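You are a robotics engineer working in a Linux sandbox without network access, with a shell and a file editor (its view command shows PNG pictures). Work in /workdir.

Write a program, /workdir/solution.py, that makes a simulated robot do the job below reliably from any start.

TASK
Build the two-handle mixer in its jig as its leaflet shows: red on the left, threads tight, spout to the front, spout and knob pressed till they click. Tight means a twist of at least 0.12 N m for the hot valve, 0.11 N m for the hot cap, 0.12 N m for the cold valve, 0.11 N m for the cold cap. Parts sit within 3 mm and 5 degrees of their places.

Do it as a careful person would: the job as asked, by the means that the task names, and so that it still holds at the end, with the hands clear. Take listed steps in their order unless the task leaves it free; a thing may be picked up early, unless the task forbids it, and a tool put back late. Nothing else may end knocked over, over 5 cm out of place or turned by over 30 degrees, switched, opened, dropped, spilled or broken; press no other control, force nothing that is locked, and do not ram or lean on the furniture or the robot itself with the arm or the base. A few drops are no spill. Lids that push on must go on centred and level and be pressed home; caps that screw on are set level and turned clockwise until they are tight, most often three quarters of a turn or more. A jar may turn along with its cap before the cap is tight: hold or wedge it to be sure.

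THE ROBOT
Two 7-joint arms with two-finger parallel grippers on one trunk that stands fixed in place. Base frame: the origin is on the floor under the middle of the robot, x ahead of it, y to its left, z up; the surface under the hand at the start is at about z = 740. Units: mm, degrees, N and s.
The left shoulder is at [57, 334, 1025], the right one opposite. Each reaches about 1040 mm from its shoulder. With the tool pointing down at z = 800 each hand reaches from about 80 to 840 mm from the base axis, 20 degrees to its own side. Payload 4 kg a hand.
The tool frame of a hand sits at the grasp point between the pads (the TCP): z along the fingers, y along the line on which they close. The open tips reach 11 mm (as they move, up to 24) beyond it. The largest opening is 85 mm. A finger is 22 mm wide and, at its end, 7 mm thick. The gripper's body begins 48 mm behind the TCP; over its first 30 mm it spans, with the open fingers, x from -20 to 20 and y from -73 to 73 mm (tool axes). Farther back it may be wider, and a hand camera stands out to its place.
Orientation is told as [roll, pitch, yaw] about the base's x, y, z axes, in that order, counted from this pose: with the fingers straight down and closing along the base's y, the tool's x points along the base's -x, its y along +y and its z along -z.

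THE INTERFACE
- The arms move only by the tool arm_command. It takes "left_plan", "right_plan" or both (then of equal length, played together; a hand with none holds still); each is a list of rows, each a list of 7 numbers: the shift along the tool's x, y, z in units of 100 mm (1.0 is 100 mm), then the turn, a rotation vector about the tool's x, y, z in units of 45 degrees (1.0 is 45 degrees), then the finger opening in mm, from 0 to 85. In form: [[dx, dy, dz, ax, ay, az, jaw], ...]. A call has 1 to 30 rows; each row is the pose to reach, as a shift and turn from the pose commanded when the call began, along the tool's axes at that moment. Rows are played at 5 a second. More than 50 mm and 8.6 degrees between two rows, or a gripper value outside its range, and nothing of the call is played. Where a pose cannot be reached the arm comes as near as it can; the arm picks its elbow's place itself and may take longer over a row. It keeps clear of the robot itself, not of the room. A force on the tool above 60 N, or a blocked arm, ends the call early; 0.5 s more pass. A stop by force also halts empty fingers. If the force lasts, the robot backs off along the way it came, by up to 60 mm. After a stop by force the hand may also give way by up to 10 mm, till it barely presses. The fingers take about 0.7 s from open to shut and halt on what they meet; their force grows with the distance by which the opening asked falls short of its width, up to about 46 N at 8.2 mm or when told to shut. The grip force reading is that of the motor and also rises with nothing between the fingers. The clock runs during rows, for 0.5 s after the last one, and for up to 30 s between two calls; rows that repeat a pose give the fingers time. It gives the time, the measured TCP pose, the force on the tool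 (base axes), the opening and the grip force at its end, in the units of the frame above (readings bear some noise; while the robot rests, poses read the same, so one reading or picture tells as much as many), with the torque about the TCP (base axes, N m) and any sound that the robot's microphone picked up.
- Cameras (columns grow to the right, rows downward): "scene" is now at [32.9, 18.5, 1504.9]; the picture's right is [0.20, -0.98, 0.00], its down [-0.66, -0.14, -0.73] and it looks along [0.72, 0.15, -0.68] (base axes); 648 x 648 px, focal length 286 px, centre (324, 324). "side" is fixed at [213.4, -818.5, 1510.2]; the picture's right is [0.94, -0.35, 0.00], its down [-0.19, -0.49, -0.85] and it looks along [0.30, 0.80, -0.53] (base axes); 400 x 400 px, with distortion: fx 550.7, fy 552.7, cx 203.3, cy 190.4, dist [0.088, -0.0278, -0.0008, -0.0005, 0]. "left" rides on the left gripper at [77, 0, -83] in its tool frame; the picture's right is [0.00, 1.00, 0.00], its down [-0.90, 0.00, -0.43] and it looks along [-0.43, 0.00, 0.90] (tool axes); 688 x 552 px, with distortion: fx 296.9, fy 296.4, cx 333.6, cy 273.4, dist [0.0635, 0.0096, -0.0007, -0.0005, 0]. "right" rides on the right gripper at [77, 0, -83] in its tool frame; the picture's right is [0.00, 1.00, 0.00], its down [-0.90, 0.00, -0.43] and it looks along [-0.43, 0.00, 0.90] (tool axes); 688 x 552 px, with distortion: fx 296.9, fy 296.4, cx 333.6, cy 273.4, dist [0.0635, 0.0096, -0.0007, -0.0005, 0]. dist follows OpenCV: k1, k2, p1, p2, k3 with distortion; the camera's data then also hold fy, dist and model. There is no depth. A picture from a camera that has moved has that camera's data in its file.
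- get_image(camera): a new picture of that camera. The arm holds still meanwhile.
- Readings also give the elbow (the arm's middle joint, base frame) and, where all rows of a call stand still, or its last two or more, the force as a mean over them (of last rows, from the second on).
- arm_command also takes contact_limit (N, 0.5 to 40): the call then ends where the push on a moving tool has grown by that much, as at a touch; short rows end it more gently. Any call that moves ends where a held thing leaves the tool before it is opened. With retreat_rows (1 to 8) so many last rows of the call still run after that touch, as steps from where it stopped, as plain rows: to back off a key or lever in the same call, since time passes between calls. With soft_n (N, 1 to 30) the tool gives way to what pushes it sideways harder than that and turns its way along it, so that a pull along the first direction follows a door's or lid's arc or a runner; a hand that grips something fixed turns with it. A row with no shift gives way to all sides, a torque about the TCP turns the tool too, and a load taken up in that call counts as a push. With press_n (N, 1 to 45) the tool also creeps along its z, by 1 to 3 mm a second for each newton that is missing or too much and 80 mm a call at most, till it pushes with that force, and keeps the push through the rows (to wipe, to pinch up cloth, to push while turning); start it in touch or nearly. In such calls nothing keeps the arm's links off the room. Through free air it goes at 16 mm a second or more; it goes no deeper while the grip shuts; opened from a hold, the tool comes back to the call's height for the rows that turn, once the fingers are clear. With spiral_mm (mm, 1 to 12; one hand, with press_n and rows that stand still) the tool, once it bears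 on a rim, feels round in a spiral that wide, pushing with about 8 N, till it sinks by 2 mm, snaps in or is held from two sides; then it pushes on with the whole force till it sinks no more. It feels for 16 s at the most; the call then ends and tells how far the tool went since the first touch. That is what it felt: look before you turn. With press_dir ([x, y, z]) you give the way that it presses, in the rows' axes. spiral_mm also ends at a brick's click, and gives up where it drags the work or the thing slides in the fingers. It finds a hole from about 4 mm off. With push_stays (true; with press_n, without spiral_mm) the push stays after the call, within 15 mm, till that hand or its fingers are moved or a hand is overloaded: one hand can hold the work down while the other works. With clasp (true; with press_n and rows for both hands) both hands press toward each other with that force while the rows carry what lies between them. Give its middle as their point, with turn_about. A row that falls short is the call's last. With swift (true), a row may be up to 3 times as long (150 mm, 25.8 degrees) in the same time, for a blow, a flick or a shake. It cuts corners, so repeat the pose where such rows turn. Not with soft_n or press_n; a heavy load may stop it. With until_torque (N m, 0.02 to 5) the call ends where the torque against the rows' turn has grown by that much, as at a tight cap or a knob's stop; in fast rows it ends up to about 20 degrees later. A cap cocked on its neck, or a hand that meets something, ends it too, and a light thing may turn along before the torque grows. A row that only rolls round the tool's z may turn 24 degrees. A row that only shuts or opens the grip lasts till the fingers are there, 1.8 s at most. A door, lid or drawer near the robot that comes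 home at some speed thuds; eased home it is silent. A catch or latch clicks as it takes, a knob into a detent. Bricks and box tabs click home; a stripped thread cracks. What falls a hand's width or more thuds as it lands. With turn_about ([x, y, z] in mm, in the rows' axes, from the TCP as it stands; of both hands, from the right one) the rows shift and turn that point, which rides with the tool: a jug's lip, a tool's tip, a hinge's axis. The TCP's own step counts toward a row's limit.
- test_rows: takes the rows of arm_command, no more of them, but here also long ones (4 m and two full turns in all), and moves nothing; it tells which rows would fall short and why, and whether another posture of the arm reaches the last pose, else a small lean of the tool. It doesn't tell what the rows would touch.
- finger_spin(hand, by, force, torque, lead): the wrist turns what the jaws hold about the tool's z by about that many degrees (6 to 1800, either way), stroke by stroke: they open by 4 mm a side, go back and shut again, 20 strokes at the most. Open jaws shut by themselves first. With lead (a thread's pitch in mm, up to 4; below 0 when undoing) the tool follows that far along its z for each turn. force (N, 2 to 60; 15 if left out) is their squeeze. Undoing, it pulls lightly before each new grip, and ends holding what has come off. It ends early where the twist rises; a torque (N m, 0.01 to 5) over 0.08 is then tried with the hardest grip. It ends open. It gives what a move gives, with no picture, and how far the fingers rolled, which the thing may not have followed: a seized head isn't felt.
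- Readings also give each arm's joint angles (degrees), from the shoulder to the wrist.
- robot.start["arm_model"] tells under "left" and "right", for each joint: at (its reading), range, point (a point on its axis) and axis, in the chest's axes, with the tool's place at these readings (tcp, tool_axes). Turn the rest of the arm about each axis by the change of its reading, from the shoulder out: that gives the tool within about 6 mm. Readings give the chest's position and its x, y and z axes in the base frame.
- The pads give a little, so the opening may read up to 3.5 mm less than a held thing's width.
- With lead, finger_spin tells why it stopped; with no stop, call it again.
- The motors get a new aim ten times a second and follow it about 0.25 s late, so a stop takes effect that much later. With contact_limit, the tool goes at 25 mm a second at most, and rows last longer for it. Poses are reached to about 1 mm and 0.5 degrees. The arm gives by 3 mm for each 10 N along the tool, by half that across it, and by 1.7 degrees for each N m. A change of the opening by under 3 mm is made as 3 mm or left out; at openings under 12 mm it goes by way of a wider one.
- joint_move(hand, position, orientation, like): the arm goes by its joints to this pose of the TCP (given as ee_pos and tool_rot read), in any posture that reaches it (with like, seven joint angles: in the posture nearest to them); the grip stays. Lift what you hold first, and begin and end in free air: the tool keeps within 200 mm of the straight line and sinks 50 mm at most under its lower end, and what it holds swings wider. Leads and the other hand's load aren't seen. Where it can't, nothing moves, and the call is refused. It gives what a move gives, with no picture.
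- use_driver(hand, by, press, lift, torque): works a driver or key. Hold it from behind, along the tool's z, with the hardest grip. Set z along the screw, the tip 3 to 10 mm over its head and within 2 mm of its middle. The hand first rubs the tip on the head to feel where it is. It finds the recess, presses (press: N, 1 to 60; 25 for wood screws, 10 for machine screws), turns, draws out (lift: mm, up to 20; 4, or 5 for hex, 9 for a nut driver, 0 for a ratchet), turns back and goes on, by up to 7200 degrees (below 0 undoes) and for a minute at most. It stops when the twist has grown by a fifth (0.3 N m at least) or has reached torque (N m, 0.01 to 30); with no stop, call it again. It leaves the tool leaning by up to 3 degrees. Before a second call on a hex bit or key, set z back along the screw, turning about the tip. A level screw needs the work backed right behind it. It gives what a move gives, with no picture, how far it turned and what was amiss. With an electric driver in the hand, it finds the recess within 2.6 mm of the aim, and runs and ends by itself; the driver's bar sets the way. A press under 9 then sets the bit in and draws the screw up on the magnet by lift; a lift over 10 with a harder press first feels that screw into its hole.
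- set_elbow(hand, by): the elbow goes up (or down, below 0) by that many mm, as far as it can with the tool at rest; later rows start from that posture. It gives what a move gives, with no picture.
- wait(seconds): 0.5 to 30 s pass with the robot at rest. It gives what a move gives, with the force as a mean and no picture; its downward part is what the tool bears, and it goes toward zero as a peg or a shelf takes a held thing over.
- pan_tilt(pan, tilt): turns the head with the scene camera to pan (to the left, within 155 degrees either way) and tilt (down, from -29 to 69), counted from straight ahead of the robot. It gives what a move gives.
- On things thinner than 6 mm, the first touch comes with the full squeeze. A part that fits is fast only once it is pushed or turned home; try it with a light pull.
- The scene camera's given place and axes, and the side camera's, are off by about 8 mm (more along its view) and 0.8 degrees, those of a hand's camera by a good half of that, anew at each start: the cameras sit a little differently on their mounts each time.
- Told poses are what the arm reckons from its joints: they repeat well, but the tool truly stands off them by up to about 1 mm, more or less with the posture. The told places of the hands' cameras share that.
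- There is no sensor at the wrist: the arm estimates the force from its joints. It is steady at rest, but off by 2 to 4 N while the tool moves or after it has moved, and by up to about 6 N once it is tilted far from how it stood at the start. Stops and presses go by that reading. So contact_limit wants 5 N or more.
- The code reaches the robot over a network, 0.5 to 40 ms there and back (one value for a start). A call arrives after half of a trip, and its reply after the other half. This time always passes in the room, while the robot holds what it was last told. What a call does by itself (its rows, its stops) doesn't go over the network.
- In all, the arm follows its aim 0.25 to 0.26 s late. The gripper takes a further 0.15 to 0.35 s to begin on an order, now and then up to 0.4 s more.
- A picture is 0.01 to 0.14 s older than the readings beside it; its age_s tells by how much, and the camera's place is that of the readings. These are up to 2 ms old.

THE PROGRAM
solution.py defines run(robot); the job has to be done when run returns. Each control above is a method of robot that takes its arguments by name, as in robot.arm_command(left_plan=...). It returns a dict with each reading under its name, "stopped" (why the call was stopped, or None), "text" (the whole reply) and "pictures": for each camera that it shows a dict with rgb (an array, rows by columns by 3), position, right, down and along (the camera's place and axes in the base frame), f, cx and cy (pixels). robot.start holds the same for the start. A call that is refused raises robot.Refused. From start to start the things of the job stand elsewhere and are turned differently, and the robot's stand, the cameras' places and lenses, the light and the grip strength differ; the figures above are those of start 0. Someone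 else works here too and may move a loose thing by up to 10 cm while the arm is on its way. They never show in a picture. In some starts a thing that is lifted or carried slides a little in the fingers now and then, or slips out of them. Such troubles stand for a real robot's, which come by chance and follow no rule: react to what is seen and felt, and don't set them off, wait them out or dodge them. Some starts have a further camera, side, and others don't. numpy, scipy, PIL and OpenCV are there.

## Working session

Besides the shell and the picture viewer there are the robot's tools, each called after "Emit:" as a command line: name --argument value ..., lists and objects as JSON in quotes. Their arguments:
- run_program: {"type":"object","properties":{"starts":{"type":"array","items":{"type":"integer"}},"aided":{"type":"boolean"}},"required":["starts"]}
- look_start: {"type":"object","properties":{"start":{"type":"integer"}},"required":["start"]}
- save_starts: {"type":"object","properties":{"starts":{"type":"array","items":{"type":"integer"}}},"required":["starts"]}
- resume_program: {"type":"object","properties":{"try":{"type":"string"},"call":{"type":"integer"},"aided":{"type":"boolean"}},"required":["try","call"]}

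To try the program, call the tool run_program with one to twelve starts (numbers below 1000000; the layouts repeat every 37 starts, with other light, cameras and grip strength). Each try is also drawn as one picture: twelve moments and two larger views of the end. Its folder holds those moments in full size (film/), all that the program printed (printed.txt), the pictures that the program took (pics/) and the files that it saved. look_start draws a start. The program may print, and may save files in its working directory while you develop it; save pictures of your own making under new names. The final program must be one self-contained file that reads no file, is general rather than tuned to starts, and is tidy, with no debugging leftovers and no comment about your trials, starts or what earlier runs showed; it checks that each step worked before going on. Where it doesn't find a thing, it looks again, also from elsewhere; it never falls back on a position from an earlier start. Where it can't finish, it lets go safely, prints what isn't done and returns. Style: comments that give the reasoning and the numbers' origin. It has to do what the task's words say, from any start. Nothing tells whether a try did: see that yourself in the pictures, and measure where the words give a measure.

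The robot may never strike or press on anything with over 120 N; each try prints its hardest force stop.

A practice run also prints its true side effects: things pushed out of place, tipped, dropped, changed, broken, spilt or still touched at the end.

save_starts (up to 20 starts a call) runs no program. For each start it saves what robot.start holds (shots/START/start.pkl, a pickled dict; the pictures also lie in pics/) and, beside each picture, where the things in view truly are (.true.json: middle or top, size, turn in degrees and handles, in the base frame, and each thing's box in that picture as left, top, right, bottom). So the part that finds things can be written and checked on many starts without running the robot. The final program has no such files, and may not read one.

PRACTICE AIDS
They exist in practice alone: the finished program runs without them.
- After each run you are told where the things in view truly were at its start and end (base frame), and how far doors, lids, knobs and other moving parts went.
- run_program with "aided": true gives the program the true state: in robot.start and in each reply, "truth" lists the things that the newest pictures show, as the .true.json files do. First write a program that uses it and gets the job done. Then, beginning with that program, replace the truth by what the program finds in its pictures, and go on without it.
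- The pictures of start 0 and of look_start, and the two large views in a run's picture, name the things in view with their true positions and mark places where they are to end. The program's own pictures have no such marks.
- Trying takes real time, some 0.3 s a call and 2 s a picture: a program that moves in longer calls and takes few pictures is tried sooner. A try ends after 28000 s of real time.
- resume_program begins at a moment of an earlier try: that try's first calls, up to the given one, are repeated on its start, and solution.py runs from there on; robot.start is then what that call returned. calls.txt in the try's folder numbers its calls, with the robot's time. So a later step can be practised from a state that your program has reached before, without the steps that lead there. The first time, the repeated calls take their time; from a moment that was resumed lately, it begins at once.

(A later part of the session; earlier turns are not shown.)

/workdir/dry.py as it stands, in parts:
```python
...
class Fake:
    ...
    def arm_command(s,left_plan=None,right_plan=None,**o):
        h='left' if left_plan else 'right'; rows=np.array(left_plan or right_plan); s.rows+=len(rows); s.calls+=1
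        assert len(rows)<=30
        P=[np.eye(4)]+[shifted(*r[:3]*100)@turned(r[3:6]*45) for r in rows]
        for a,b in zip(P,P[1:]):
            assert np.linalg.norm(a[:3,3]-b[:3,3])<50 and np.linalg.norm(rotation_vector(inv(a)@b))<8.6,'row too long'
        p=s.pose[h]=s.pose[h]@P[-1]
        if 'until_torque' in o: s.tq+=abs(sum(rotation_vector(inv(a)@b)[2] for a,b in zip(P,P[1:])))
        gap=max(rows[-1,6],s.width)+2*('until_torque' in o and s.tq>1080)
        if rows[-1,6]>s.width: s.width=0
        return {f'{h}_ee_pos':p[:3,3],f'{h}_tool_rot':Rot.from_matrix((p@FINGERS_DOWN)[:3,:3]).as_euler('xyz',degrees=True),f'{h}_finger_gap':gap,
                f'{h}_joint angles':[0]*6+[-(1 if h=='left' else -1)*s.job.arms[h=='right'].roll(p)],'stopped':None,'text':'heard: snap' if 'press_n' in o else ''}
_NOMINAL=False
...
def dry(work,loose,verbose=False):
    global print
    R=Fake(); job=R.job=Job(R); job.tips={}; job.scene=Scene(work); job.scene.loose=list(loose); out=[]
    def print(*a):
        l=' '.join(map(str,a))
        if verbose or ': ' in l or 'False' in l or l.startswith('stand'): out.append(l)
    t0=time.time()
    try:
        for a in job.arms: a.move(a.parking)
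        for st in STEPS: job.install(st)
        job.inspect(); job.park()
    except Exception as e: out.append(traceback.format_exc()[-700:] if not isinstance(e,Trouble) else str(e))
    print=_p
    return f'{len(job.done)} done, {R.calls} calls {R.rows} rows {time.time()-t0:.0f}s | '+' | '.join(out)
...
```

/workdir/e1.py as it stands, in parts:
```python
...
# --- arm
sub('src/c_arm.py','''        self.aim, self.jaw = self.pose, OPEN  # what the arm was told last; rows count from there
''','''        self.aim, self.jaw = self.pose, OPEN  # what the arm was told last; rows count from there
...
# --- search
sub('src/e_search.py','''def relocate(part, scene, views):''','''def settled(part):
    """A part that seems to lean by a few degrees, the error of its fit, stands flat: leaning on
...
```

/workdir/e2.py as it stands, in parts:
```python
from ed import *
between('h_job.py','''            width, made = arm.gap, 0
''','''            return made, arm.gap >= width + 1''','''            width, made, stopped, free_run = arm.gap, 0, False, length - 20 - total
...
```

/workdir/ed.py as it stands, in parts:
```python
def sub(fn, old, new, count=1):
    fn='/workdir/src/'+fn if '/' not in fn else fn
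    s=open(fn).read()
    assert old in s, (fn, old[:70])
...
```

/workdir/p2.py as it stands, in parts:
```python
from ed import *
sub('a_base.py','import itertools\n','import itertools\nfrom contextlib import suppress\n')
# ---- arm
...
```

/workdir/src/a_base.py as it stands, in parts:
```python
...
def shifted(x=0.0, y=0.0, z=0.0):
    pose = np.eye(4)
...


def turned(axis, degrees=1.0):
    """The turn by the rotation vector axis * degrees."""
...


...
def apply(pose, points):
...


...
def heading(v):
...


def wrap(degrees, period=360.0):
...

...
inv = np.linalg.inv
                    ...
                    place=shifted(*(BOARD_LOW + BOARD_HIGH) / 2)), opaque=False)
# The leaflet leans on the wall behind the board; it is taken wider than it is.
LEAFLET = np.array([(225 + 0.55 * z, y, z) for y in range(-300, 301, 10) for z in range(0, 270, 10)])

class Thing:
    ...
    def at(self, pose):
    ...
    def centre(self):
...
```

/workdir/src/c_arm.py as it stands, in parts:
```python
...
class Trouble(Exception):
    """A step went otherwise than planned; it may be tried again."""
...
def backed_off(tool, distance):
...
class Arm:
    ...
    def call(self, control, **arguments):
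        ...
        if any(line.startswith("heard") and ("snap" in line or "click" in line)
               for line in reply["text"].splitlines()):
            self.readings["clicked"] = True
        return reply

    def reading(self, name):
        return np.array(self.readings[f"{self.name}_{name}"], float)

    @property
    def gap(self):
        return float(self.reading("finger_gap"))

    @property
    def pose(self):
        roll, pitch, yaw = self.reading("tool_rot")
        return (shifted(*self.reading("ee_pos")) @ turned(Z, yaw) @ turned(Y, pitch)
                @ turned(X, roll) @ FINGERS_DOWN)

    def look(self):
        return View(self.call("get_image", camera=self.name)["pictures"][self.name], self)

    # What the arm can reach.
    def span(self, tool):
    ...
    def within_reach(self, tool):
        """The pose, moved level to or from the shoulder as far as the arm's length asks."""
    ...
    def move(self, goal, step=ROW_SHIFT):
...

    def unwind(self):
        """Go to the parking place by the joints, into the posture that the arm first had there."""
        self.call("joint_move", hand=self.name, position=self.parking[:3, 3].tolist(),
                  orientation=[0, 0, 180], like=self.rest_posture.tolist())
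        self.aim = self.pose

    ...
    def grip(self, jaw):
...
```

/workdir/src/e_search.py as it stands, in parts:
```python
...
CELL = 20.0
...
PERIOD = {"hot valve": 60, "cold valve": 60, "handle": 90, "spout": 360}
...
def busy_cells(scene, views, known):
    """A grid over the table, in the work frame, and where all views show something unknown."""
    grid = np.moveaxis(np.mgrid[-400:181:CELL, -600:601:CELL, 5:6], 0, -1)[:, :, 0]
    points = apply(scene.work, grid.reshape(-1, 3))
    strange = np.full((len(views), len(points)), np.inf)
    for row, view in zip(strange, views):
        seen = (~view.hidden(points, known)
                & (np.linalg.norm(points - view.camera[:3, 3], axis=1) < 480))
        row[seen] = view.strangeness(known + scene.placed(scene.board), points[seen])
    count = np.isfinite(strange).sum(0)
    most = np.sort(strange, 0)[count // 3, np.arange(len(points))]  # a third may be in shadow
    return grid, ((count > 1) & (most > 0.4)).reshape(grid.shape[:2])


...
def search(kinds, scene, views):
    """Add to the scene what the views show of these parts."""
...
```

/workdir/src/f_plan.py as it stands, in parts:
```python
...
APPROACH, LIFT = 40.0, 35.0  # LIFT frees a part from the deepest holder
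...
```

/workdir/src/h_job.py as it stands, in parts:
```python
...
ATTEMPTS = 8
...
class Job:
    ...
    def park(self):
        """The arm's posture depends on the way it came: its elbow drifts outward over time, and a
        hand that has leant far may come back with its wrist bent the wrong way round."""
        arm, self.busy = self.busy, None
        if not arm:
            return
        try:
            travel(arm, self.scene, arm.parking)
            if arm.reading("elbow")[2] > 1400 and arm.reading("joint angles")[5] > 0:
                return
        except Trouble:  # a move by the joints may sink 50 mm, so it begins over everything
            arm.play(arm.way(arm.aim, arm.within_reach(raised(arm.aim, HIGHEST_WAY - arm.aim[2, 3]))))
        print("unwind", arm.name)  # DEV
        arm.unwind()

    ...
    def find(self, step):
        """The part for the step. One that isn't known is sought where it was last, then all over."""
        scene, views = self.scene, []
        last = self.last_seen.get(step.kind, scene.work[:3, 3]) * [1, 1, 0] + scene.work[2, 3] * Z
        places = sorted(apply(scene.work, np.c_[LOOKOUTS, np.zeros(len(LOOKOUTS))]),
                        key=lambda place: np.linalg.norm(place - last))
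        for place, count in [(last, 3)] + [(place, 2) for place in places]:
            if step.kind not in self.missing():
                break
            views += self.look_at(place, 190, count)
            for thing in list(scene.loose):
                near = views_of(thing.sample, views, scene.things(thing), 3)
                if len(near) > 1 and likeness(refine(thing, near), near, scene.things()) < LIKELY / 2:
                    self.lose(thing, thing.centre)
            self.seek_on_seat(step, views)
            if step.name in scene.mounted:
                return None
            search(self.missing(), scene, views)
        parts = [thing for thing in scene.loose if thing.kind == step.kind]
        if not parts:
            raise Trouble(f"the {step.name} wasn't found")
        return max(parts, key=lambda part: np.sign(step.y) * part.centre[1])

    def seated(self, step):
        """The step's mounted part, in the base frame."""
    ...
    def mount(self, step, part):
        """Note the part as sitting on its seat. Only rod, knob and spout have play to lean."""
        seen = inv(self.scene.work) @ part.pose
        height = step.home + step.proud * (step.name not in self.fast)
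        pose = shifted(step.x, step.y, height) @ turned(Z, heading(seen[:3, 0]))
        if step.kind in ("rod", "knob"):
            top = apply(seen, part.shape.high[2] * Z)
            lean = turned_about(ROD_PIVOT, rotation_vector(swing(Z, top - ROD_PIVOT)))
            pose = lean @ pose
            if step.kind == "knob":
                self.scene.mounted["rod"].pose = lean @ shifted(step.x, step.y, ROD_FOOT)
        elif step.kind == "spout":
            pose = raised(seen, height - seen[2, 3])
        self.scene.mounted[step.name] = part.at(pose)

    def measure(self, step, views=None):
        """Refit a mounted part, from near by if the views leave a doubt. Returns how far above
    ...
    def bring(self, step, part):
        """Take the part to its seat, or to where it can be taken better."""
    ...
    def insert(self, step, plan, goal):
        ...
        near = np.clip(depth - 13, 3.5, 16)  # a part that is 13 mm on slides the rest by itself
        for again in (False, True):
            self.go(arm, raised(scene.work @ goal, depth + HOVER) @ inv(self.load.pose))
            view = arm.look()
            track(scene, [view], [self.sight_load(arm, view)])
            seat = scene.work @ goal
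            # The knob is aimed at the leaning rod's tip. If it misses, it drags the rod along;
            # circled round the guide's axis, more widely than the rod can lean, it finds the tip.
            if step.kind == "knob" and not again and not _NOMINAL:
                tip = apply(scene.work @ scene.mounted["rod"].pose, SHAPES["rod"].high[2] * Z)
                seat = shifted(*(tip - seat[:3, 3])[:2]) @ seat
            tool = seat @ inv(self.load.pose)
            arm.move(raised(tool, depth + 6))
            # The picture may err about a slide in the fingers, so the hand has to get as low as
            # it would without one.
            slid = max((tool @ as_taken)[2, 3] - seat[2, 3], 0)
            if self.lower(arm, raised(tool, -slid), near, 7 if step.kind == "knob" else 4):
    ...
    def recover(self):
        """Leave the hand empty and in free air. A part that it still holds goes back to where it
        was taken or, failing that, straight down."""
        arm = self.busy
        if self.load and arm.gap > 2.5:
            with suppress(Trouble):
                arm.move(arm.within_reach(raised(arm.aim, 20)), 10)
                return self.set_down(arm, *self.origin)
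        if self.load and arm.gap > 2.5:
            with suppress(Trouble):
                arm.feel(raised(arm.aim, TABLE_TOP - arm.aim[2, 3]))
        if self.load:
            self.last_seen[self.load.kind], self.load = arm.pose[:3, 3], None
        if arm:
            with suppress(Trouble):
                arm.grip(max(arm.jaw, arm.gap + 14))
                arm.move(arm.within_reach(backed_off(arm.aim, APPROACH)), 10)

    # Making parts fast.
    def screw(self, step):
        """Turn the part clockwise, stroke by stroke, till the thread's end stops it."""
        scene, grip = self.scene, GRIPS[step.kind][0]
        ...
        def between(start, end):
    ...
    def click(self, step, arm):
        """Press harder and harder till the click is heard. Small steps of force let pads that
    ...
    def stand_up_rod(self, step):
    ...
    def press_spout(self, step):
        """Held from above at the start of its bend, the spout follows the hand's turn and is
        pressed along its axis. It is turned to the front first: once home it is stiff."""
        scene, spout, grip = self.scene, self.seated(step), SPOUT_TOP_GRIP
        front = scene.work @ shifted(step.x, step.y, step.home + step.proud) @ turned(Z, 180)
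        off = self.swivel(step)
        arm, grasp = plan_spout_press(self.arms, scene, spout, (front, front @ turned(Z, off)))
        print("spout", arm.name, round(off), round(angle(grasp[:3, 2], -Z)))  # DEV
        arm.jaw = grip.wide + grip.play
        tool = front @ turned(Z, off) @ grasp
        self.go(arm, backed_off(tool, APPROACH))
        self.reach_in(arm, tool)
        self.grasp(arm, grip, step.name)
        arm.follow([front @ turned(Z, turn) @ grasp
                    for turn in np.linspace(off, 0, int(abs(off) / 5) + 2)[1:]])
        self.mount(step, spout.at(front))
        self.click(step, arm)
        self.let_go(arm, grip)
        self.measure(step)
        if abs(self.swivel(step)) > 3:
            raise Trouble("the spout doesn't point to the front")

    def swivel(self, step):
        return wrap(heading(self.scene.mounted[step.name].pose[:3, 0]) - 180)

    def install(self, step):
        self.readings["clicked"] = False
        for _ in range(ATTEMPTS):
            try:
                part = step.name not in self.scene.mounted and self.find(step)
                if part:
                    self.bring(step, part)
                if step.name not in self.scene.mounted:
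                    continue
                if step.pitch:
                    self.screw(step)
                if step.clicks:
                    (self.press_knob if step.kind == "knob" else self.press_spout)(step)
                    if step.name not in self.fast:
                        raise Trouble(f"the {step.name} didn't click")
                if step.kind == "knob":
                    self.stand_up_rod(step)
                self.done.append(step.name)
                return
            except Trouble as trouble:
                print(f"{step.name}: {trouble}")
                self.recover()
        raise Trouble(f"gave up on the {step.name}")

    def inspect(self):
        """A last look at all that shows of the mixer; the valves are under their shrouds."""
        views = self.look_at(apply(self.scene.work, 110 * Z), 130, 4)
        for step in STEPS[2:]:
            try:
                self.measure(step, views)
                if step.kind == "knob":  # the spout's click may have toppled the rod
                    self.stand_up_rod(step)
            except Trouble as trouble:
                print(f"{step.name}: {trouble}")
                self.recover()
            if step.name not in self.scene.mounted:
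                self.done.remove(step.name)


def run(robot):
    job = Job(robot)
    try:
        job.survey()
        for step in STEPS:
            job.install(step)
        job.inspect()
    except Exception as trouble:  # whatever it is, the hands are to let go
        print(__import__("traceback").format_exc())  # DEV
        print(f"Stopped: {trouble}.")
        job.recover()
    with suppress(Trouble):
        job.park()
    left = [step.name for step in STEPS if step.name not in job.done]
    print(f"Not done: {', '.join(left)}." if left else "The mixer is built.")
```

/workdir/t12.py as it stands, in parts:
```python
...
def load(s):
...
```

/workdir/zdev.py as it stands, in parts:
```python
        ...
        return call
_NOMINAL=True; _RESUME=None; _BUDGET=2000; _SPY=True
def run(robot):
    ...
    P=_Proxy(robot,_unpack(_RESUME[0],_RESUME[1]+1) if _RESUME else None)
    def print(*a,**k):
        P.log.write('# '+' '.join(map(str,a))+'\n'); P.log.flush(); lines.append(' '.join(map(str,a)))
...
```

Emit:
resume_program --try "022_start9" --call 444 --aided true

```text
start 9: the program ran to its end; ended at 885 s after 32 calls; force stops 0; side effects: none; picture: runs/029_start9/film.png
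truly, at the start (base frame, mm): bell shroud middle [591.0, 264.0, 769.0], turned 47.0 degrees; cross handle middle [675.0, 160.0, 760.0], turned -90.0 degrees; bell shroud middle [585.0, -215.0, 769.0], turned -90.0 degrees; cross handle middle [675.0, -160.0, 760.0], turned -90.0 degrees; spout ring middle [699.0, 335.0, 758.0], turned -25.0 degrees; waste rod middle [780.0, -150.0, 797.0], turned -90.0 degrees; hot valve middle [588.0, 2.0, 761.0], turned 95.0 degrees; hot cap middle [520.0, 334.0, 752.0], turned 90.0 degrees; cold valve middle [585.0, -140.0, 784.0], turned -90.0 degrees; cold cap middle [585.0, -290.0, 757.0], turned -90.0 degrees; swan spout middle [790.0, 187.0, 834.0], turned -179.0 degrees; rod knob middle [672.0, -253.0, 757.0], turned -87.0 degrees; tap body middle [657.0, 0.0, 793.0], turned -90.0 degrees
truly, at the end (base frame, mm): bell shroud middle [650.0, 51.0, 825.0], turned -90.0 degrees; cross handle middle [651.0, 51.0, 856.0], turned 177.0 degrees; bell shroud middle [650.0, -51.0, 825.0], turned 106.0 degrees; cross handle middle [650.0, -51.0, 856.0], turned 87.0 degrees; spout ring middle [699.0, 335.0, 758.0], turned -25.0 degrees; waste rod middle [683.0, 0.0, 837.0], turned -57.0 degrees; hot cap middle [650.0, 51.0, 874.0], turned 112.0 degrees; cold cap middle [650.0, -51.0, 874.0], turned 118.0 degrees; swan spout middle [789.0, 187.0, 834.0], turned -179.0 degrees; rod knob middle [682.0, 1.0, 886.0], turned -163.0 degrees; tap body middle [657.0, 0.0, 793.0], turned -90.0 degrees; tap board middle [690.0, 0.0, 763.0], turned -90.0 degrees; mixer leaflet middle [962.0, 24.0, 873.0], turned -90.0 degrees
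0.0
[('waste', [684.0, 0.0, 836.0], 0, -57.0, [789.0, 884.0]), ('rod k', [684.0, 0.0, 887.0], 0, -164.0, [877.0, 897.0])]
[[  0.   -0.3   1.  668.5]
 [ -0.   -1.   -0.3   4.5]
 [  1.   -0.   -0.  908.5]
 [  0.    0.    0.    1. ]] 0.0
[ -75.3   55.3 -114.3  114.    48.8   94.4  -48.2]
[-42.6   3.7 -23.9 114.3   1.6  62.4  17.9] [  73.9  351.  1445. ] [341.  429.8 989.6] 849.0
[ 48.9  58.9  15.  115.6 -25.9 -78.7  -9. ] [ 301.9   62.  1241. ]
touch [668.2   5.  908.7] [-164.9   89.8    0. ] F [-0.6 -0.7  6.6] T [-0.14, 0.39, 0.04] g 0.0 False 
[('waste', [684.0, 0.0, 836.0], 0, -57.0, [789.0, 884.0]), ('rod k', [684.0, 0.0, 887.0], 0, -164.0, [877.0, 897.0])]
12 [668.5   5.4 907.5] [144.7  89.6 -50.1] F [-1.3  0.  12.6] T [-0.28, 0.55, 0.0] g 0.0 False 
15 [668.4   5.4 907.4] [147.1  89.4 -47.6] F [-1.3  0.5 15. ] T [-0.26, 0.59, -0.03] g 0.0 False 
18 [668.5   5.3 907.3] [152.4  89.1 -42.3] F [-1.5  0.8 18.2] T [-0.29, 0.56, -0.05] g 0.0 False 
21 [668.    5.3 907.1] [155.6  88.7 -39.1] F [-0.6  1.1 21.3] T [-0.33, 0.55, 0.01] g 0.0 False 
24 [668.8   4.8 907. ] [157.2  88.4 -37.6] F [-1.4  1.8 24.6] T [-0.38, 0.52, -0.09] g 0.0 False 
27 [668.1   5.3 906.8] [156.7  88.2 -38. ] F [-0.4  0.9 27. ] T [-0.41, 0.49, -0.02] g 0.0 False 
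30 [668.2   5.3 906.7] [156.9  88.  -37.9] F [-0.6  1.3 30.1] T [-0.42, 0.55, -0.07] g 0.0 False 
33 [668.1   4.9 906.4] [157.3  87.6 -37.5] F [-0.7  1.1 31.9] T [-0.57, 0.29, 0.01] g 0.0 False 
36 [668.    5.  905.4] [155.6  87.4 -39.1] F [-0.7  3.1 36. ] T [-0.51, 0.45, -0.28] g 0.0 True 
[('waste', [684.0, -1.0, 836.0], 0, -57.0, [789.0, 884.0]), ('rod k', [684.0, -1.0, 886.0], 1, -164.0, [876.0, 896.0])]
[-48.9   4.  -30.5 114.2   2.   62.2  17.8] [  71.9  354.1 1445.1]
```

```bash
cd /workdir && cat > t43.py <<'EOF'
import sys,pickle,re,glob
for fn in sorted(glob.glob(f'runs/{sys.argv[1]}_*/log.txt')):
    L=open(fn).read().split('\n'); f=open(fn.replace('log.txt','tape.pkl'),'rb'); T=[]
    try:
        while len(T)<400: T.append(pickle.load(f)[2].get('truth'))
    except EOFError: pass
    for i,l in enumerate(L):
        if re.match('# plan \w+ handle True',l):
            out=[fn[9:-8],l.split('lean')[1]]
            for m in L[i+1:i+25]:
                if 'get_image' in m:
                    n=int(m.split()[0]); last=n
                if m.startswith('#   in hand'):
                    out.append([(t['yaw']%90,t['tilt']) for t in T[last] if 'handle' in t['name'] and t['centre'][2]>880]); out.append(m[12:].split('[')[1][:12]+m.split('[')[-1])
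                if m.startswith(('#   lower','#   spiral')): out.append(m[4:15])
                if m.startswith('# measure'):
                    y=float(re.search(r'yaw (\S+)',m)[1]); c=[float(x) for x in m.split('[')[-1][:-1].split()]
                    out.append((round((y+45)%90-45,1),[(t['yaw']+45)%90-45 for t in T[last] if 'handle' in t['name'] and abs(t['centre'][1]-c[1]-(51 if 'hot' in l else -51))<9 and t['centre'][2]>850])); break
            print(*out)
EOF
python -W ignore t43.py 022
```

```text
start13  5 5 [(0.0, 2)] 52. 52.] 0  0.   1.1 -0. ] lower 0.4 (2.6, [0.0])
start13  10 10 [(0.0, 10)] 23.8 23.8] 0 0.   0.2 -0. ] lower 11.5 (2.8, [3.0])
start14  5 5 [(0.0, 2)] 42.2 42.2] 0-0.   1.2  0. ] lower 1.3 (3.4, [1.0])
start14  5 5 [(0.0, 2)] 52.9 52.9] 0 0.   1.1 -0. ] lower 1.4 (-1.3, [1.0])
start20  5 5 [(0.0, 3)] 51.3 51.3] 0 0.   1.5 -0. ] lower 1.1 (-0.4, [-2.0])
start20  5 5 [(0.0, 3)] 36.8 36.8] 0 0.   0.7 -0. ] lower -0.1 (-0.5, [2.0])
start25  15 15 [(0.0, 5)] 35. 36.] 0  0.   1.2 -0. ] lower 7.6 (2.9, [3.0])
start25  15 15 [(0.0, 4)] 18.1 25.4] 1-0.  -3.2 -0. ] lower 5.0 (3.3, [4.0])
start3  0 0 [(0.0, 0)] 43.5 43.5] 0 0.   0.4 -0. ] lower 0.2 (-1.3, [-3.0])
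start3  10 10 [(0.0, 6)] 37.5 37.5] 0-0.   1.6  0. ] lower 9.3 (-8.4, [-7.0])
start32  5 5 [(0.0, 2)] 54.1 54.1] 0-0.   1.1 -0. ] lower 0.1 (2.7, [1.0])
start32  10 10 [(0.0, 6)] 45.9 45.9] 00.  1.8 0. ] lower 4.9 (-1.1, [-1.0])
start5  5 5 [(0.0, 3)] 56. 56.] 0  0.   1.6 -0. ] lower 0.6 (4.1, [2.0])
start5  10 10 [(0.0, 7)] 36.4 36.4] 00.  0.8 0. ] lower 8.1 (-7.7, [-7.0])
start9  0 0 [(0.0, 0)] 53.5 53.5] 0-0.   0.2 -0. ] lower 0.5 (-0.9, [-3.0])
start9  0 0 [(0.0, 0)] 53.7 54.9] 0-0.   0.2  0. ] lower 0.6 (-1.3, [-3.0])
```

```bash
cd /workdir && cat > /tmp/p.py <<'EOF'
from ed import *
sub('a_base.py','''# The leaflet leans on the wall behind the board; it is taken wider than it is.
LEAFLET = np.array([(225 + 0.55 * z, y, z) for y in range(-300, 301, 10) for z in range(0, 270, 10)])''',
'''# The leaflet, 420 mm wide, leans back behind the board, up to 60 mm off its middle.
LEAFLET = np.array([(222 + 0.6 * z, y, z) for y in range(-270, 271, 10) for z in range(0, 270, 10)])''')
sub('e_search.py','np.mgrid[-400:181:CELL,','np.mgrid[-400:201:CELL,')
sub('h_job.py','''        return max(parts, key=lambda part: np.sign(step.y) * part.centre[1])
''','''        seat = apply(scene.work, (step.x, step.y, step.home))
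        return min(parts, key=lambda part: np.linalg.norm((part.centre - seat)[:2]))
''')
between('h_job.py','    def install(self, step):','    def inspect(self):','''    def check_square(self, step):
        """A handle may turn a little as it settles; once seated it turns only with its valve, so
        one that is askew has to come off again."""
        if abs(self.swivel(step)) > 3.5:
            self.measure(step)
        if abs(self.swivel(step)) > 4.5:
            self.scene.loose.append(self.seated(step))
            del self.scene.mounted[step.name]
            raise Trouble(f"the {step.name} is askew")

    def install(self, step):
        self.readings["clicked"] = False
        for attempt in range(ATTEMPTS):
            try:
                part = step.name not in self.scene.mounted and self.find(step)
                if part:
                    self.bring(step, part)
                if step.name not in self.scene.mounted:
                    continue
                if step.pitch:
                    self.screw(step)
                if step.kind == "handle" and attempt < 3:
                    self.check_square(step)
                if step.clicks and step.name not in self.fast:
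                    (self.press_knob if step.kind == "knob" else self.press_spout)(step)
                    if step.name not in self.fast:
                        raise Trouble(f"the {step.name} didn't click")
                if step.kind == "knob":
                    self.stand_up_rod(step)
                if step.kind == "spout" and abs(self.swivel(step)) > 3:
                    self.press_spout(step)
                    raise Trouble("the spout didn't point to the front")
                self.done.append(step.name)
                return
            except Trouble as trouble:
                print(f"{step.name}: {trouble}")
                self.recover()
        raise Trouble(f"gave up on the {step.name}")

''')
sub('h_job.py','''        if abs(self.swivel(step)) > 3:
            raise Trouble("the spout doesn't point to the front")

''','\n')
sub('h_job.py','''        return wrap(heading(self.scene.mounted[step.name].pose[:3, 0]) - 180)''','''        """How far the mounted part is turned from pointing to the front."""
        return wrap(heading(self.scene.mounted[step.name].pose[:3, 0]) - 180, PERIOD[step.kind])''')
sub('h_job.py','''        self.mount(step, spout.at(front))
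        self.click(step, arm)
''','''        self.mount(step, spout.at(front))
        if step.name not in self.fast:
            self.click(step, arm)
''')
sub('h_job.py','''        front = scene.work @ shifted(step.x, step.y, step.home + step.proud) @ turned(Z, 180)
''','''        height = step.home + step.proud * (step.name not in self.fast)
        front = scene.work @ shifted(step.x, step.y, height) @ turned(Z, 180)
''')
sub('h_job.py',' and not again and not _NOMINAL:',' and not again:')
sub('h_job.py','''                arm.move(arm.within_reach(backed_off(arm.aim, APPROACH)), 10)
''','''                arm.move(arm.within_reach(backed_off(arm.aim, APPROACH)), 10)
            if arm.contorted:
                with suppress(Trouble):
                    self.park()
''')
sub('h_job.py','''            if arm.reading("elbow")[2] > 1400 and arm.reading("joint angles")[5] > 0:
''','''            if arm.reading("elbow")[2] > 1400 and not arm.contorted:
''')
sub('c_arm.py','''    def unwind(self):''','''    @property
    def contorted(self):
        """Whether the wrist is bent backward or the forearm is turned over."""
        forearm, wrist = self.reading("joint angles")[4:6]
        return wrist < 0 or abs(forearm) > 100

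    def unwind(self):''')
s=open('zdev.py').read()
s=s.replace("_NOMINAL=True; _RESUME=None; _BUDGET=2000; _SPY=True","""_RESUME=None; _BUDGET=3500; _SPY=False; _DROPS=0.45
_rng=np.random.default_rng(0); _dropped=set(); _travel=travel
def travel(arm,scene,goal,load=None):
    if not(load and _DROPS and load.kind+str(len(scene.mounted)) not in _dropped): return _travel(arm,scene,goal,load)
    _dropped.add(load.kind+str(len(scene.mounted)))
    if _rng.random()>_DROPS: return _travel(arm,scene,goal,load)
    def sweep(poses):
        del arm.sweep
        k=int(_rng.integers(1,len(poses)+1)); arm.sweep(poses[:k]); where=arm.pose[:3,3]
        arm.jaw=min(arm.gap+16,85); arm.sweep((poses[k:]+poses[-1:]*3)[:3]); arm.grip(arm.jaw); arm.call('wait',seconds=1.0); arm.grip(0)
        print('DROP',load.kind,k,len(poses),apply(inv(scene.work),where))
        raise Trouble('the part slipped out of the fingers')
    arm.sweep=sweep
    try: _travel(arm,scene,goal,load)
    finally: arm.__dict__.pop('sweep',None)""")
s=s.replace("    global print\n","    global print,_rng\n").replace("    def print(*a,**k):","    _rng=np.random.default_rng(int(abs(P.start['left_ee_pos'][0])*10)+_SEED)\n    def print(*a,**k):").replace("_DROPS=0.45","_DROPS=0.45; _SEED=1")
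open('zdev.py','w').write(s)
s=open('dry.py').read()
s=s.replace("job.survey","job.survey").replace("for a in job.arms: a.move(a.parking)","for a in job.arms: a.move(a.parking); a.rest_posture=np.zeros(7)").replace("f'{h}_joint angles':[0]*6+","f'{h}_elbow':[0,0,1440],f'{h}_joint angles':[0]*6+").replace("l.startswith('stand')","l.startswith('hold') or 'valve True' in l or 'knob True' in l")
open('dry.py','w').write(s)
EOF
PYTHONPATH=. python /tmp/p.py && ./mk.sh && (timeout 560 python dry.py 32,20,9,6 > v/d1.txt & timeout 560 python dry.py 3,5,11,25 > v/d2.txt; wait; cat v/d1.txt v/d2.txt | sed 's/  */ /g' | cut -c1-420)
```

```text
32 12 done, 510 calls 3385 rows 60s | plan hot valve True left 5.6 [573. 165. 763.19] 84 lean 54 30 | plan cold valve True right 3.1 [ 635. -140. 784.] 0 lean 5 5 | plan knob True right 8.1 [ 743. -279. 757.5] 90 lean 10 80 | hold knob left 3.9 0.0 lean 20 | hold knob left 4.2 2.5 lean 18
20 12 done, 507 calls 3231 rows 64s | plan hot valve True left 6.3 [623. 88. 761.] 90 lean 10 80 | plan cold valve True right 3.1 [ 635. -140. 784.] 0 lean 5 5 | plan knob True right 3.2 [ 730. -260. 760.] 0 lean 20 20 | hold knob right 3.9 0.0 lean 20 | hold knob right 4.4 2.5 lean 22
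9 12 done, 473 calls 3475 rows 67s | plan hot valve True left 9.0 [588. 2. 761.] 90 lean 20 90 | plan cold valve True right 2.8 [ 585. -140. 784.] 0 lean 0 0 | plan knob True right 5.9 [ 672. -253. 757.5] 90 lean 50 40 | hold knob left 3.4 0.0 lean 10 | hold knob left 3.8 2.5 lean 13 | hold knob right 5.5 2.5 lean 6
6 12 done, 456 calls 3367 rows 69s | plan hot valve True right 6.0 [522. -84. 761.] 90 lean 14 80 | plan cold valve True right 2.7 [ 535. -190. 784.] 0 lean 0 0 | plan knob True right 2.2 [ 630. -310. 760.] 0 lean 0 0 | hold knob right 3.0 0.0 lean 0 | hold knob right 3.6 2.5 lean 3 | hold knob right 4.0 2.5 lean 4
3 12 done, 482 calls 3333 rows 60s | plan hot valve True left 5.5 [544. 65. 761.] 90 lean 10 80 | plan cold valve True right 3.1 [585. -90. 784.] 0 lean 5 5 | plan knob True right 3.3 [ 680. -210. 760.] 0 lean 15 15 | hold knob left 3.3 0.0 lean 10 | hold knob left 4.1 2.5 lean 17 | hold knob left 4.4 2.5 lean 6
5 12 done, 505 calls 3518 rows 76s | plan hot valve True left 5.8 [582. 17. 761.] 90 lean 40 50 | plan cold valve True right 3.4 [635. -90. 784.] 0 lean 10 10 | plan knob False right 4.5 [ 747. -186. 757.5] 90 lean 0 0 | plan knob True right 6.2 [620. -10. 757.5] 90 lean 50 40 | hold knob left 3.5 0.0 lean 15 | hold knob left 4.2 2.5 lean 17
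11 12 done, 468 calls 3470 rows 73s | plan hot valve True right 5.8 [529. 52. 761.] 90 lean 40 50 | plan cold valve True right 2.9 [535. -90. 784.] 0 lean 0 0 | plan knob True right 6.0 [ 640. -198. 757.5] 90 lean 30 60 | hold knob left 3.0 0.0 lean 0 | hold knob left 3.6 2.5 lean 2 | hold knob left 4.3 2.5 lean 7
25 12 done, 504 calls 3377 rows 72s | plan hot valve True left 6.0 [594. 222. 761.] 90 lean 14 80 | plan cold valve True left 3.5 [635. -40. 784.] 0 lean 5 5 | plan knob True right 6.3 [ 745. -175. 757.5] 90 lean 40 50 | hold knob left 3.3 0.0 lean 10 | hold knob left 4.7 2.5 lean 18 | hold knob left 6.5 2.5 lean 7/workdir/src/c_arm.py:139: UserWarning: Gimbal lock detected. Setting third angle to zero since it is not possible to uniquely determine all angles.
  reply = self.call("arm_command", **{f"{self.name}_plan": rows}, **options)
```

Emit:
run_program --starts '[3,5,6,32,4,10,15,17,21]' --aided true

```text
start 3: the program ran to its end; ended at 2040 s after 717 calls; force stops 0; side effects: none; picture: runs/030_start3/film.png
truly, at the start (base frame, mm): bell shroud middle [519.0, 283.0, 766.0], turned 97.0 degrees; cross handle middle [663.0, 174.0, 760.0], turned 1.0 degrees; bell shroud middle [585.0, -165.0, 769.0], turned -90.0 degrees; cross handle middle [691.0, -77.0, 760.0], turned -175.0 degrees; spout ring middle [754.0, 341.0, 758.0], turned -1.0 degrees; waste rod middle [780.0, -100.0, 797.0], turned -90.0 degrees; hot valve middle [544.0, 65.0, 761.0], turned -43.0 degrees; hot cap middle [615.0, 370.0, 757.0], turned 77.0 degrees; cold valve middle [585.0, -90.0, 784.0], turned -90.0 degrees; cold cap middle [585.0, -240.0, 757.0], turned -90.0 degrees; swan spout middle [790.0, 237.0, 834.0], turned -179.0 degrees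; rod knob middle [680.0, -210.0, 760.0], turned -90.0 degrees; tap body middle [657.0, 50.0, 793.0], turned -90.0 degrees; tap board middle [690.0, 50.0, 763.0], turned -90.0 degrees; microfibre cloth middle [759.0, -432.0, 760.0], its own corners [[732.0, -333.0, 743.0], [739.0, -472.0, 742.0], [727.0, -526.0, 767.0], [850.0, -321.0, 742.0]], 31% lying open
truly, at the end (base frame, mm): bell shroud middle [666.0, 106.0, 825.0], turned 95.0 degrees; cross handle middle [665.0, 106.0, 856.0], turned -179.0 degrees; bell shroud middle [662.0, 4.0, 825.0], turned -159.0 degrees; cross handle middle [662.0, 4.0, 856.0], turned -3.0 degrees; spout ring middle [664.0, 56.0, 814.0], turned 131.0 degrees; waste rod middle [699.0, 56.0, 837.0], turned -83.0 degrees; hot valve middle [665.0, 106.0, 842.0], turned 19.0 degrees; hot cap middle [665.0, 106.0, 874.0], turned -119.0 degrees; cold valve middle [662.0, 4.0, 842.0], turned -142.0 degrees; cold cap middle [662.0, 4.0, 874.0], turned 167.0 degrees; swan spout middle [643.0, 115.0, 763.0], turned -175.0 degrees; rod knob middle [700.0, 57.0, 886.0], turned -49.0 degrees
Not done: spout. | cpu 718s 491MB

start 5: the program ran to its end; ended at 1769 s after 688 calls; force stops 0; side effects: none; picture: runs/030_start5/film.png
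truly, at the start (base frame, mm): bell shroud middle [601.0, 293.0, 769.0], turned 123.0 degrees; cross handle middle [725.0, 210.0, 760.0], turned -90.0 degrees; bell shroud middle [635.0, -165.0, 769.0], turned -90.0 degrees; cross handle middle [725.0, -110.0, 760.0], turned -90.0 degrees; spout ring middle [733.0, 389.0, 758.0], turned -96.0 degrees; waste rod middle [830.0, -100.0, 797.0], turned -90.0 degrees; hot valve middle [582.0, 17.0, 761.0], turned -163.0 degrees; hot cap middle [571.0, 355.0, 753.0], turned -160.0 degrees; cold valve middle [635.0, -90.0, 784.0], turned -90.0 degrees; cold cap middle [635.0, -240.0, 757.0], turned -90.0 degrees; swan spout middle [840.0, 237.0, 834.0], turned -179.0 degrees; rod knob middle [747.0, -186.0, 757.0], turned 47.0 degrees; tap body middle [707.0, 50.0, 793.0], turned -90.0 degrees
truly, at the end (base frame, mm): bell shroud middle [701.0, 101.0, 825.0], turned -16.0 degrees; cross handle middle [701.0, 101.0, 856.0], turned 92.0 degrees; bell shroud middle [701.0, -1.0, 825.0], turned -143.0 degrees; cross handle middle [701.0, -1.0, 856.0], turned -93.0 degrees; spout ring middle [700.0, 98.0, 869.0], turned 144.0 degrees; waste rod middle [735.0, 49.0, 836.0], turned -55.0 degrees; hot valve middle [701.0, 101.0, 842.0], turned 140.0 degrees; hot cap middle [701.0, 101.0, 874.0], turned 37.0 degrees; cold valve middle [701.0, -1.0, 842.0], turned -11.0 degrees; cold cap middle [701.0, -1.0, 874.0], turned -124.0 degrees; swan spout middle [840.0, 237.0, 834.0], turned -179.0 degrees; rod knob middle [735.0, 49.0, 886.0], turned -108.0 degrees
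Not done: ring, spout. | cpu 1391s 320MB

start 6: the program ran to its end; ended at 1415 s after 625 calls; force stops 0; side effects: none; picture: runs/030_start6/film.png
truly, at the start (base frame, mm): bell shroud middle [503.0, 180.0, 769.0], turned -13.0 degrees; cross handle middle [615.0, 135.0, 760.0], turned -1.0 degrees; bell shroud middle [535.0, -265.0, 769.0], turned -90.0 degrees; cross handle middle [608.0, -250.0, 760.0], turned -12.0 degrees; spout ring middle [664.0, 239.0, 758.0], turned -120.0 degrees; waste rod middle [730.0, -200.0, 797.0], turned -90.0 degrees; hot valve middle [522.0, -84.0, 761.0], turned 86.0 degrees; hot cap middle [576.0, 299.0, 753.0], turned 118.0 degrees; cold valve middle [535.0, -190.0, 784.0], turned -90.0 degrees; cold cap middle [535.0, -340.0, 757.0], turned -90.0 degrees; swan spout middle [740.0, 137.0, 834.0], turned -179.0 degrees; rod knob middle [630.0, -310.0, 760.0], turned -90.0 degrees; tap body middle [607.0, -50.0, 793.0], turned -90.0 degrees; microfibre cloth middle [709.0, -532.0, 760.0], its own corners [[682.0, -433.0, 743.0], [689.0, -572.0, 742.0], [677.0, -626.0, 767.0], [801.0, -421.0, 742.0]], 31% lying open; tap board middle [640.0, -50.0, 763.0], turned -90.0 degrees
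truly, at the end (base frame, mm): bell shroud middle [601.0, 0.0, 825.0], turned -142.0 degrees; cross handle middle [600.0, 1.0, 856.0], turned -5.0 degrees; bell shroud middle [600.0, -101.0, 825.0], turned 130.0 degrees; cross handle middle [600.0, -101.0, 856.0], turned 91.0 degrees; spout ring middle [664.0, 239.0, 758.0], turned -120.0 degrees; waste rod middle [634.0, -51.0, 836.0], turned -65.0 degrees; hot valve middle [600.0, 1.0, 842.0], turned 157.0 degrees; hot cap middle [600.0, 1.0, 874.0], turned -67.0 degrees; cold valve middle [600.0, -101.0, 842.0], turned 80.0 degrees; cold cap middle [600.0, -101.0, 874.0], turned 20.0 degrees; swan spout middle [739.0, 136.0, 834.0], turned -179.0 degrees; rod knob middle [641.0, -25.0, 760.0], turned 70.0 degrees; microfibre cloth middle [709.0, -532.0, 760.0], its own corners [[682.0, -433.0, 743.0], [689.0, -572.0, 742.0], [677.0, -626.0, 767.0], [801.0, -421.0, 742.0]], 31% lying open
Not done: knob, ring, spout. | cpu 164s 318MB

start 32: the program ran to its end; ended at 3507 s after 893 calls; force stops 0; side effects: none; picture: runs/030_start32/film.png
truly, at the start (base frame, mm): bell shroud middle [626.0, 258.0, 769.0], turned -11.0 degrees; cross handle middle [725.0, 160.0, 760.0], turned -90.0 degrees; bell shroud middle [635.0, -215.0, 769.0], turned -90.0 degrees; cross handle middle [734.0, -196.0, 760.0], turned 73.0 degrees; spout ring middle [714.0, 365.0, 748.0], turned 163.0 degrees; waste rod middle [830.0, -150.0, 797.0], turned -90.0 degrees; hot valve middle [573.0, 165.0, 753.0], turned -165.0 degrees; hot cap middle [558.0, 246.0, 747.0], turned -119.0 degrees; cold valve middle [635.0, -140.0, 784.0], turned -90.0 degrees; cold cap middle [635.0, -290.0, 757.0], turned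 -90.0 degrees; swan spout middle [840.0, 186.0, 834.0], turned -180.0 degrees; rod knob middle [743.0, -279.0, 757.0], turned -61.0 degrees; tap body middle [707.0, 0.0, 793.0], turned -90.0 degrees; tap board middle [740.0, 0.0, 763.0], turned -90.0 degrees
truly, at the end (base frame, mm): bell shroud middle [701.0, 50.0, 825.0], turned -143.0 degrees; cross handle middle [701.0, 51.0, 856.0], turned -178.0 degrees; bell shroud middle [700.0, -51.0, 825.0], turned -143.0 degrees; cross handle middle [700.0, -51.0, 856.0], turned -89.0 degrees; spout ring middle [701.0, 0.0, 814.0], turned 143.0 degrees; waste rod middle [735.0, -1.0, 837.0], turned -56.0 degrees; hot valve middle [701.0, 51.0, 842.0], turned 163.0 degrees; hot cap middle [701.0, 51.0, 874.0], turned 179.0 degrees; cold valve middle [700.0, -51.0, 842.0], turned 59.0 degrees; cold cap middle [700.0, -51.0, 874.0], turned -159.0 degrees; swan spout middle [929.0, 84.0, 793.0], turned 10.0 degrees; rod knob middle [736.0, -3.0, 886.0], turned 139.0 degrees; microfibre cloth middle [809.0, -483.0, 760.0], its own corners [[782.0, -383.0, 743.0], [789.0, -523.0, 742.0], [777.0, -576.0, 767.0], [900.0, -371.0, 742.0]], 31% lying open; tap body middle [707.0, 0.0, 793.0], turned -90.0 degrees
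and", **{f"{self.name}_plan": rows}, **options)
  File "solution.py", line 706, in call
    reply = getattr(self.robot, control)(**arguments)
  File "solution.py", line 2247, in call
    if s.now>_BUDGET: raise SystemExit('budget')
                      ^^^^^^^^^^^^^^^^^^^^^^^^^^
SystemExit: budget
 | cpu 1730s 561MB

start 4: the program ran to its end; ended at 650 s after 274 calls; force stops 0; side effects: none; picture: runs/030_start4/film.png
truly, at the start (base frame, mm): bell shroud middle [506.0, 235.0, 764.0], turned -155.0 degrees; cross handle middle [708.0, 156.0, 760.0], turned -11.0 degrees; bell shroud middle [585.0, -215.0, 769.0], turned -90.0 degrees; cross handle middle [695.0, -151.0, 760.0], turned 70.0 degrees; spout ring middle [667.0, 308.0, 758.0], turned -129.0 degrees; waste rod middle [780.0, -150.0, 797.0], turned -90.0 degrees; hot valve middle [592.0, 93.0, 761.0], turned 3.0 degrees; hot cap middle [629.0, 235.0, 757.0], turned -117.0 degrees; cold valve middle [585.0, -140.0, 784.0], turned -90.0 degrees; cold cap middle [585.0, -290.0, 757.0], turned -90.0 degrees; swan spout middle [790.0, 186.0, 834.0], turned -180.0 degrees; rod knob middle [686.0, -244.0, 757.0], turned 10.0 degrees; tap body middle [657.0, 0.0, 793.0], turned -90.0 degrees
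truly, at the end (base frame, mm): bell shroud middle [590.0, 15.0, 770.0], turned -59.0 degrees; cross handle middle [708.0, 156.0, 760.0], turned -11.0 degrees; bell shroud middle [585.0, -215.0, 769.0], turned -90.0 degrees; cross handle middle [695.0, -151.0, 760.0], turned 70.0 degrees; spout ring middle [667.0, 308.0, 758.0], turned -129.0 degrees; waste rod middle [780.0, -150.0, 797.0], turned -90.0 degrees; hot valve middle [650.0, 51.0, 842.0], turned -40.0 degrees; hot cap middle [629.0, 235.0, 757.0], turned -117.0 degrees; cold valve middle [650.0, -51.0, 842.0], turned 150.0 degrees; cold cap middle [585.0, -290.0, 757.0], turned -90.0 degrees; swan spout middle [790.0, 186.0, 834.0], turned -179.0 degrees; rod knob middle [687.0, -243.0, 757.0], turned 45.0 degrees
Not done: hot shroud, cold shroud, hot handle, cold handle, hot cap, cold cap, rod, knob, ring, spout. | cpu 86s 318MB

start 10: the program ran to its end; ended at 3513 s after 795 calls; force stops 0; side effects: none; picture: runs/030_start10/film.png
truly, at the start (base frame, mm): bell shroud middle [556.0, 375.0, 769.0], turned -2.0 degrees; cross handle middle [675.0, 260.0, 760.0], turned -90.0 degrees; bell shroud middle [585.0, -115.0, 769.0], turned -90.0 degrees; cross handle middle [675.0, -60.0, 760.0], turned -90.0 degrees; spout ring middle [711.0, 393.0, 758.0], turned 140.0 degrees; waste rod middle [780.0, -50.0, 797.0], turned -90.0 degrees; hot valve middle [649.0, 403.0, 761.0], turned 141.0 degrees; hot cap middle [537.0, 292.0, 757.0], turned -75.0 degrees; cold valve middle [585.0, -40.0, 784.0], turned -90.0 degrees; cold cap middle [585.0, -190.0, 757.0], turned -90.0 degrees; swan spout middle [790.0, 287.0, 834.0], turned -179.0 degrees; rod knob middle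 [685.0, -146.0, 757.0], turned 61.0 degrees; tap body middle [657.0, 100.0, 793.0], turned -90.0 degrees
truly, at the end (base frame, mm): bell shroud middle [650.0, 152.0, 825.0], turned -153.0 degrees; cross handle middle [650.0, 151.0, 856.0], turned 178.0 degrees; bell shroud middle [650.0, 50.0, 825.0], turned -153.0 degrees; cross handle middle [650.0, 50.0, 856.0], turned -90.0 degrees; spout ring middle [650.0, 101.0, 814.0], turned -14.0 degrees; waste rod middle [684.0, 100.0, 836.0], turned -61.0 degrees; hot valve middle [650.0, 152.0, 842.0], turned -29.0 degrees; hot cap middle [650.0, 152.0, 874.0], turned 101.0 degrees; cold valve middle [649.0, 50.0, 842.0], turned -51.0 degrees; cold cap middle [649.0, 50.0, 874.0], turned -149.0 degrees; swan spout middle [883.0, 165.0, 793.0], turned -4.0 degrees; rod knob middle [684.0, 100.0, 886.0], turned -119.0 degrees
and", **{f"{self.name}_plan": rows}, **options)
  File "solution.py", line 706, in call
    reply = getattr(self.robot, control)(**arguments)
  File "solution.py", line 2247, in call
    if s.now>_BUDGET: raise SystemExit('budget')
                      ^^^^^^^^^^^^^^^^^^^^^^^^^^
SystemExit: budget
 | cpu 2183s 559MB

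start 15: the program ran to its end; ended at 1776 s after 822 calls; force stops 0; side effects: none; picture: runs/030_start15/film.png
truly, at the start (base frame, mm): bell shroud middle [561.0, 243.0, 764.0], turned -67.0 degrees; cross handle middle [725.0, 210.0, 760.0], turned -90.0 degrees; bell shroud middle [635.0, -165.0, 769.0], turned -90.0 degrees; cross handle middle [739.0, -121.0, 760.0], turned -160.0 degrees; spout ring middle [800.0, 373.0, 758.0], turned -74.0 degrees; waste rod middle [830.0, -100.0, 797.0], turned -90.0 degrees; hot valve middle [556.0, 50.0, 751.0], turned -169.0 degrees; hot cap middle [665.0, 315.0, 757.0], turned 86.0 degrees; cold valve middle [635.0, -90.0, 784.0], turned -90.0 degrees; cold cap middle [635.0, -240.0, 757.0], turned -90.0 degrees; swan spout middle [840.0, 237.0, 834.0], turned -179.0 degrees; rod knob middle [730.0, -210.0, 760.0], turned -90.0 degrees; tap body middle [707.0, 50.0, 793.0], turned -90.0 degrees
truly, at the end (base frame, mm): bell shroud middle [701.0, -1.0, 825.0], turned -59.0 degrees; cross handle middle [700.0, -1.0, 856.0], turned 89.0 degrees; bell shroud middle [701.0, 101.0, 825.0], turned -139.0 degrees; cross handle middle [701.0, 101.0, 856.0], turned -92.0 degrees; spout ring middle [701.0, 50.0, 814.0], turned -129.0 degrees; waste rod middle [735.0, 50.0, 836.0], turned -54.0 degrees; hot valve middle [701.0, 101.0, 842.0], turned 106.0 degrees; hot cap middle [701.0, 101.0, 874.0], turned -53.0 degrees; cold valve middle [700.0, -1.0, 842.0], turned -170.0 degrees; cold cap middle [700.0, -1.0, 874.0], turned 0.0 degrees; swan spout middle [658.0, 50.0, 893.0], turned -90.0 degrees; rod knob middle [735.0, 50.0, 886.0], turned -132.0 degrees
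The mixer is built. | cpu 170s 339MB

start 17: the program ran to its end; ended at 1027 s after 488 calls; force stops 0; side effects: none; picture: runs/030_start17/film.png
truly, at the start (base frame, mm): bell shroud middle [562.0, 290.0, 765.0], turned -81.0 degrees; cross handle middle [738.0, 245.0, 760.0], turned 169.0 degrees; bell shroud middle [635.0, -165.0, 769.0], turned -90.0 degrees; cross handle middle [725.0, -110.0, 760.0], turned -90.0 degrees; spout ring middle [803.0, 376.0, 758.0], turned -150.0 degrees; waste rod middle [830.0, -100.0, 797.0], turned -90.0 degrees; hot valve middle [624.0, 136.0, 761.0], turned -53.0 degrees; hot cap middle [678.0, 354.0, 757.0], turned 73.0 degrees; cold valve middle [635.0, -90.0, 784.0], turned -90.0 degrees; cold cap middle [635.0, -240.0, 757.0], turned -90.0 degrees; swan spout middle [840.0, 237.0, 834.0], turned -179.0 degrees; rod knob middle [732.0, -225.0, 757.0], turned 84.0 degrees
truly, at the end (base frame, mm): bell shroud middle [701.0, 101.0, 825.0], turned 159.0 degrees; cross handle middle [701.0, 101.0, 856.0], turned 91.0 degrees; bell shroud middle [701.0, -1.0, 825.0], turned -140.0 degrees; cross handle middle [701.0, -1.0, 856.0], turned -94.0 degrees; spout ring middle [803.0, 376.0, 758.0], turned -150.0 degrees; waste rod middle [768.0, -24.0, 754.0], turned -132.0 degrees; hot valve middle [701.0, 101.0, 842.0], turned 142.0 degrees; hot cap middle [701.0, 101.0, 874.0], turned -70.0 degrees; cold valve middle [701.0, -1.0, 842.0], turned -170.0 degrees; cold cap middle [701.0, -1.0, 874.0], turned 155.0 degrees; swan spout middle [840.0, 236.0, 834.0], turned -179.0 degrees; rod knob middle [732.0, -224.0, 757.0], turned 127.0 degrees
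Not done: rod, knob, ring, spout. | cpu 108s 319MB

start 21: the program ran to its end; ended at 1415 s after 665 calls; force stops 0; side effects: none; picture: runs/030_start21/film.png
truly, at the start (base frame, mm): bell shroud middle [625.0, 305.0, 769.0], turned 92.0 degrees; cross handle middle [675.0, 210.0, 760.0], turned -90.0 degrees; bell shroud middle [585.0, -165.0, 769.0], turned -90.0 degrees; cross handle middle [675.0, -110.0, 760.0], turned -90.0 degrees; spout ring middle [743.0, 383.0, 758.0], turned 86.0 degrees; waste rod middle [780.0, -100.0, 797.0], turned -90.0 degrees; hot valve middle [507.0, 48.0, 751.0], turned -160.0 degrees; hot cap middle [521.0, 332.0, 753.0], turned 146.0 degrees; cold valve middle [585.0, -90.0, 784.0], turned -90.0 degrees; cold cap middle [585.0, -240.0, 757.0], turned -90.0 degrees; swan spout middle [790.0, 237.0, 834.0], turned -179.0 degrees; rod knob middle [661.0, -206.0, 757.0], turned 85.0 degrees; tap body middle [657.0, 50.0, 793.0], turned -90.0 degrees; tap board middle [690.0, 50.0, 763.0], turned -90.0 degrees; microfibre cloth middle [759.0, -432.0, 760.0], its own corners [[732.0, -333.0, 743.0], [739.0, -472.0, 742.0], [727.0, -526.0, 767.0], [850.0, -321.0, 742.0]], 31% lying open
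truly, at the end (base frame, mm): bell shroud middle [651.0, 100.0, 825.0], turned -147.0 degrees; cross handle middle [650.0, 101.0, 856.0], turned 177.0 degrees; bell shroud middle [650.0, -1.0, 825.0], turned -111.0 degrees; cross handle middle [650.0, -1.0, 856.0], turned -92.0 degrees; spout ring middle [650.0, 50.0, 814.0], turned -36.0 degrees; waste rod middle [684.0, 50.0, 836.0], turned -59.0 degrees; hot valve middle [650.0, 101.0, 842.0], turned 43.0 degrees; hot cap middle [650.0, 101.0, 874.0], turned 79.0 degrees; cold valve middle [650.0, -1.0, 842.0], turned -80.0 degrees; cold cap middle [650.0, -1.0, 874.0], turned 172.0 degrees; swan spout middle [608.0, 49.0, 893.0], turned -89.0 degrees; rod knob middle [684.0, 50.0, 886.0], turned 177.0 degrees
The mixer is built. | cpu 170s 339MB
```

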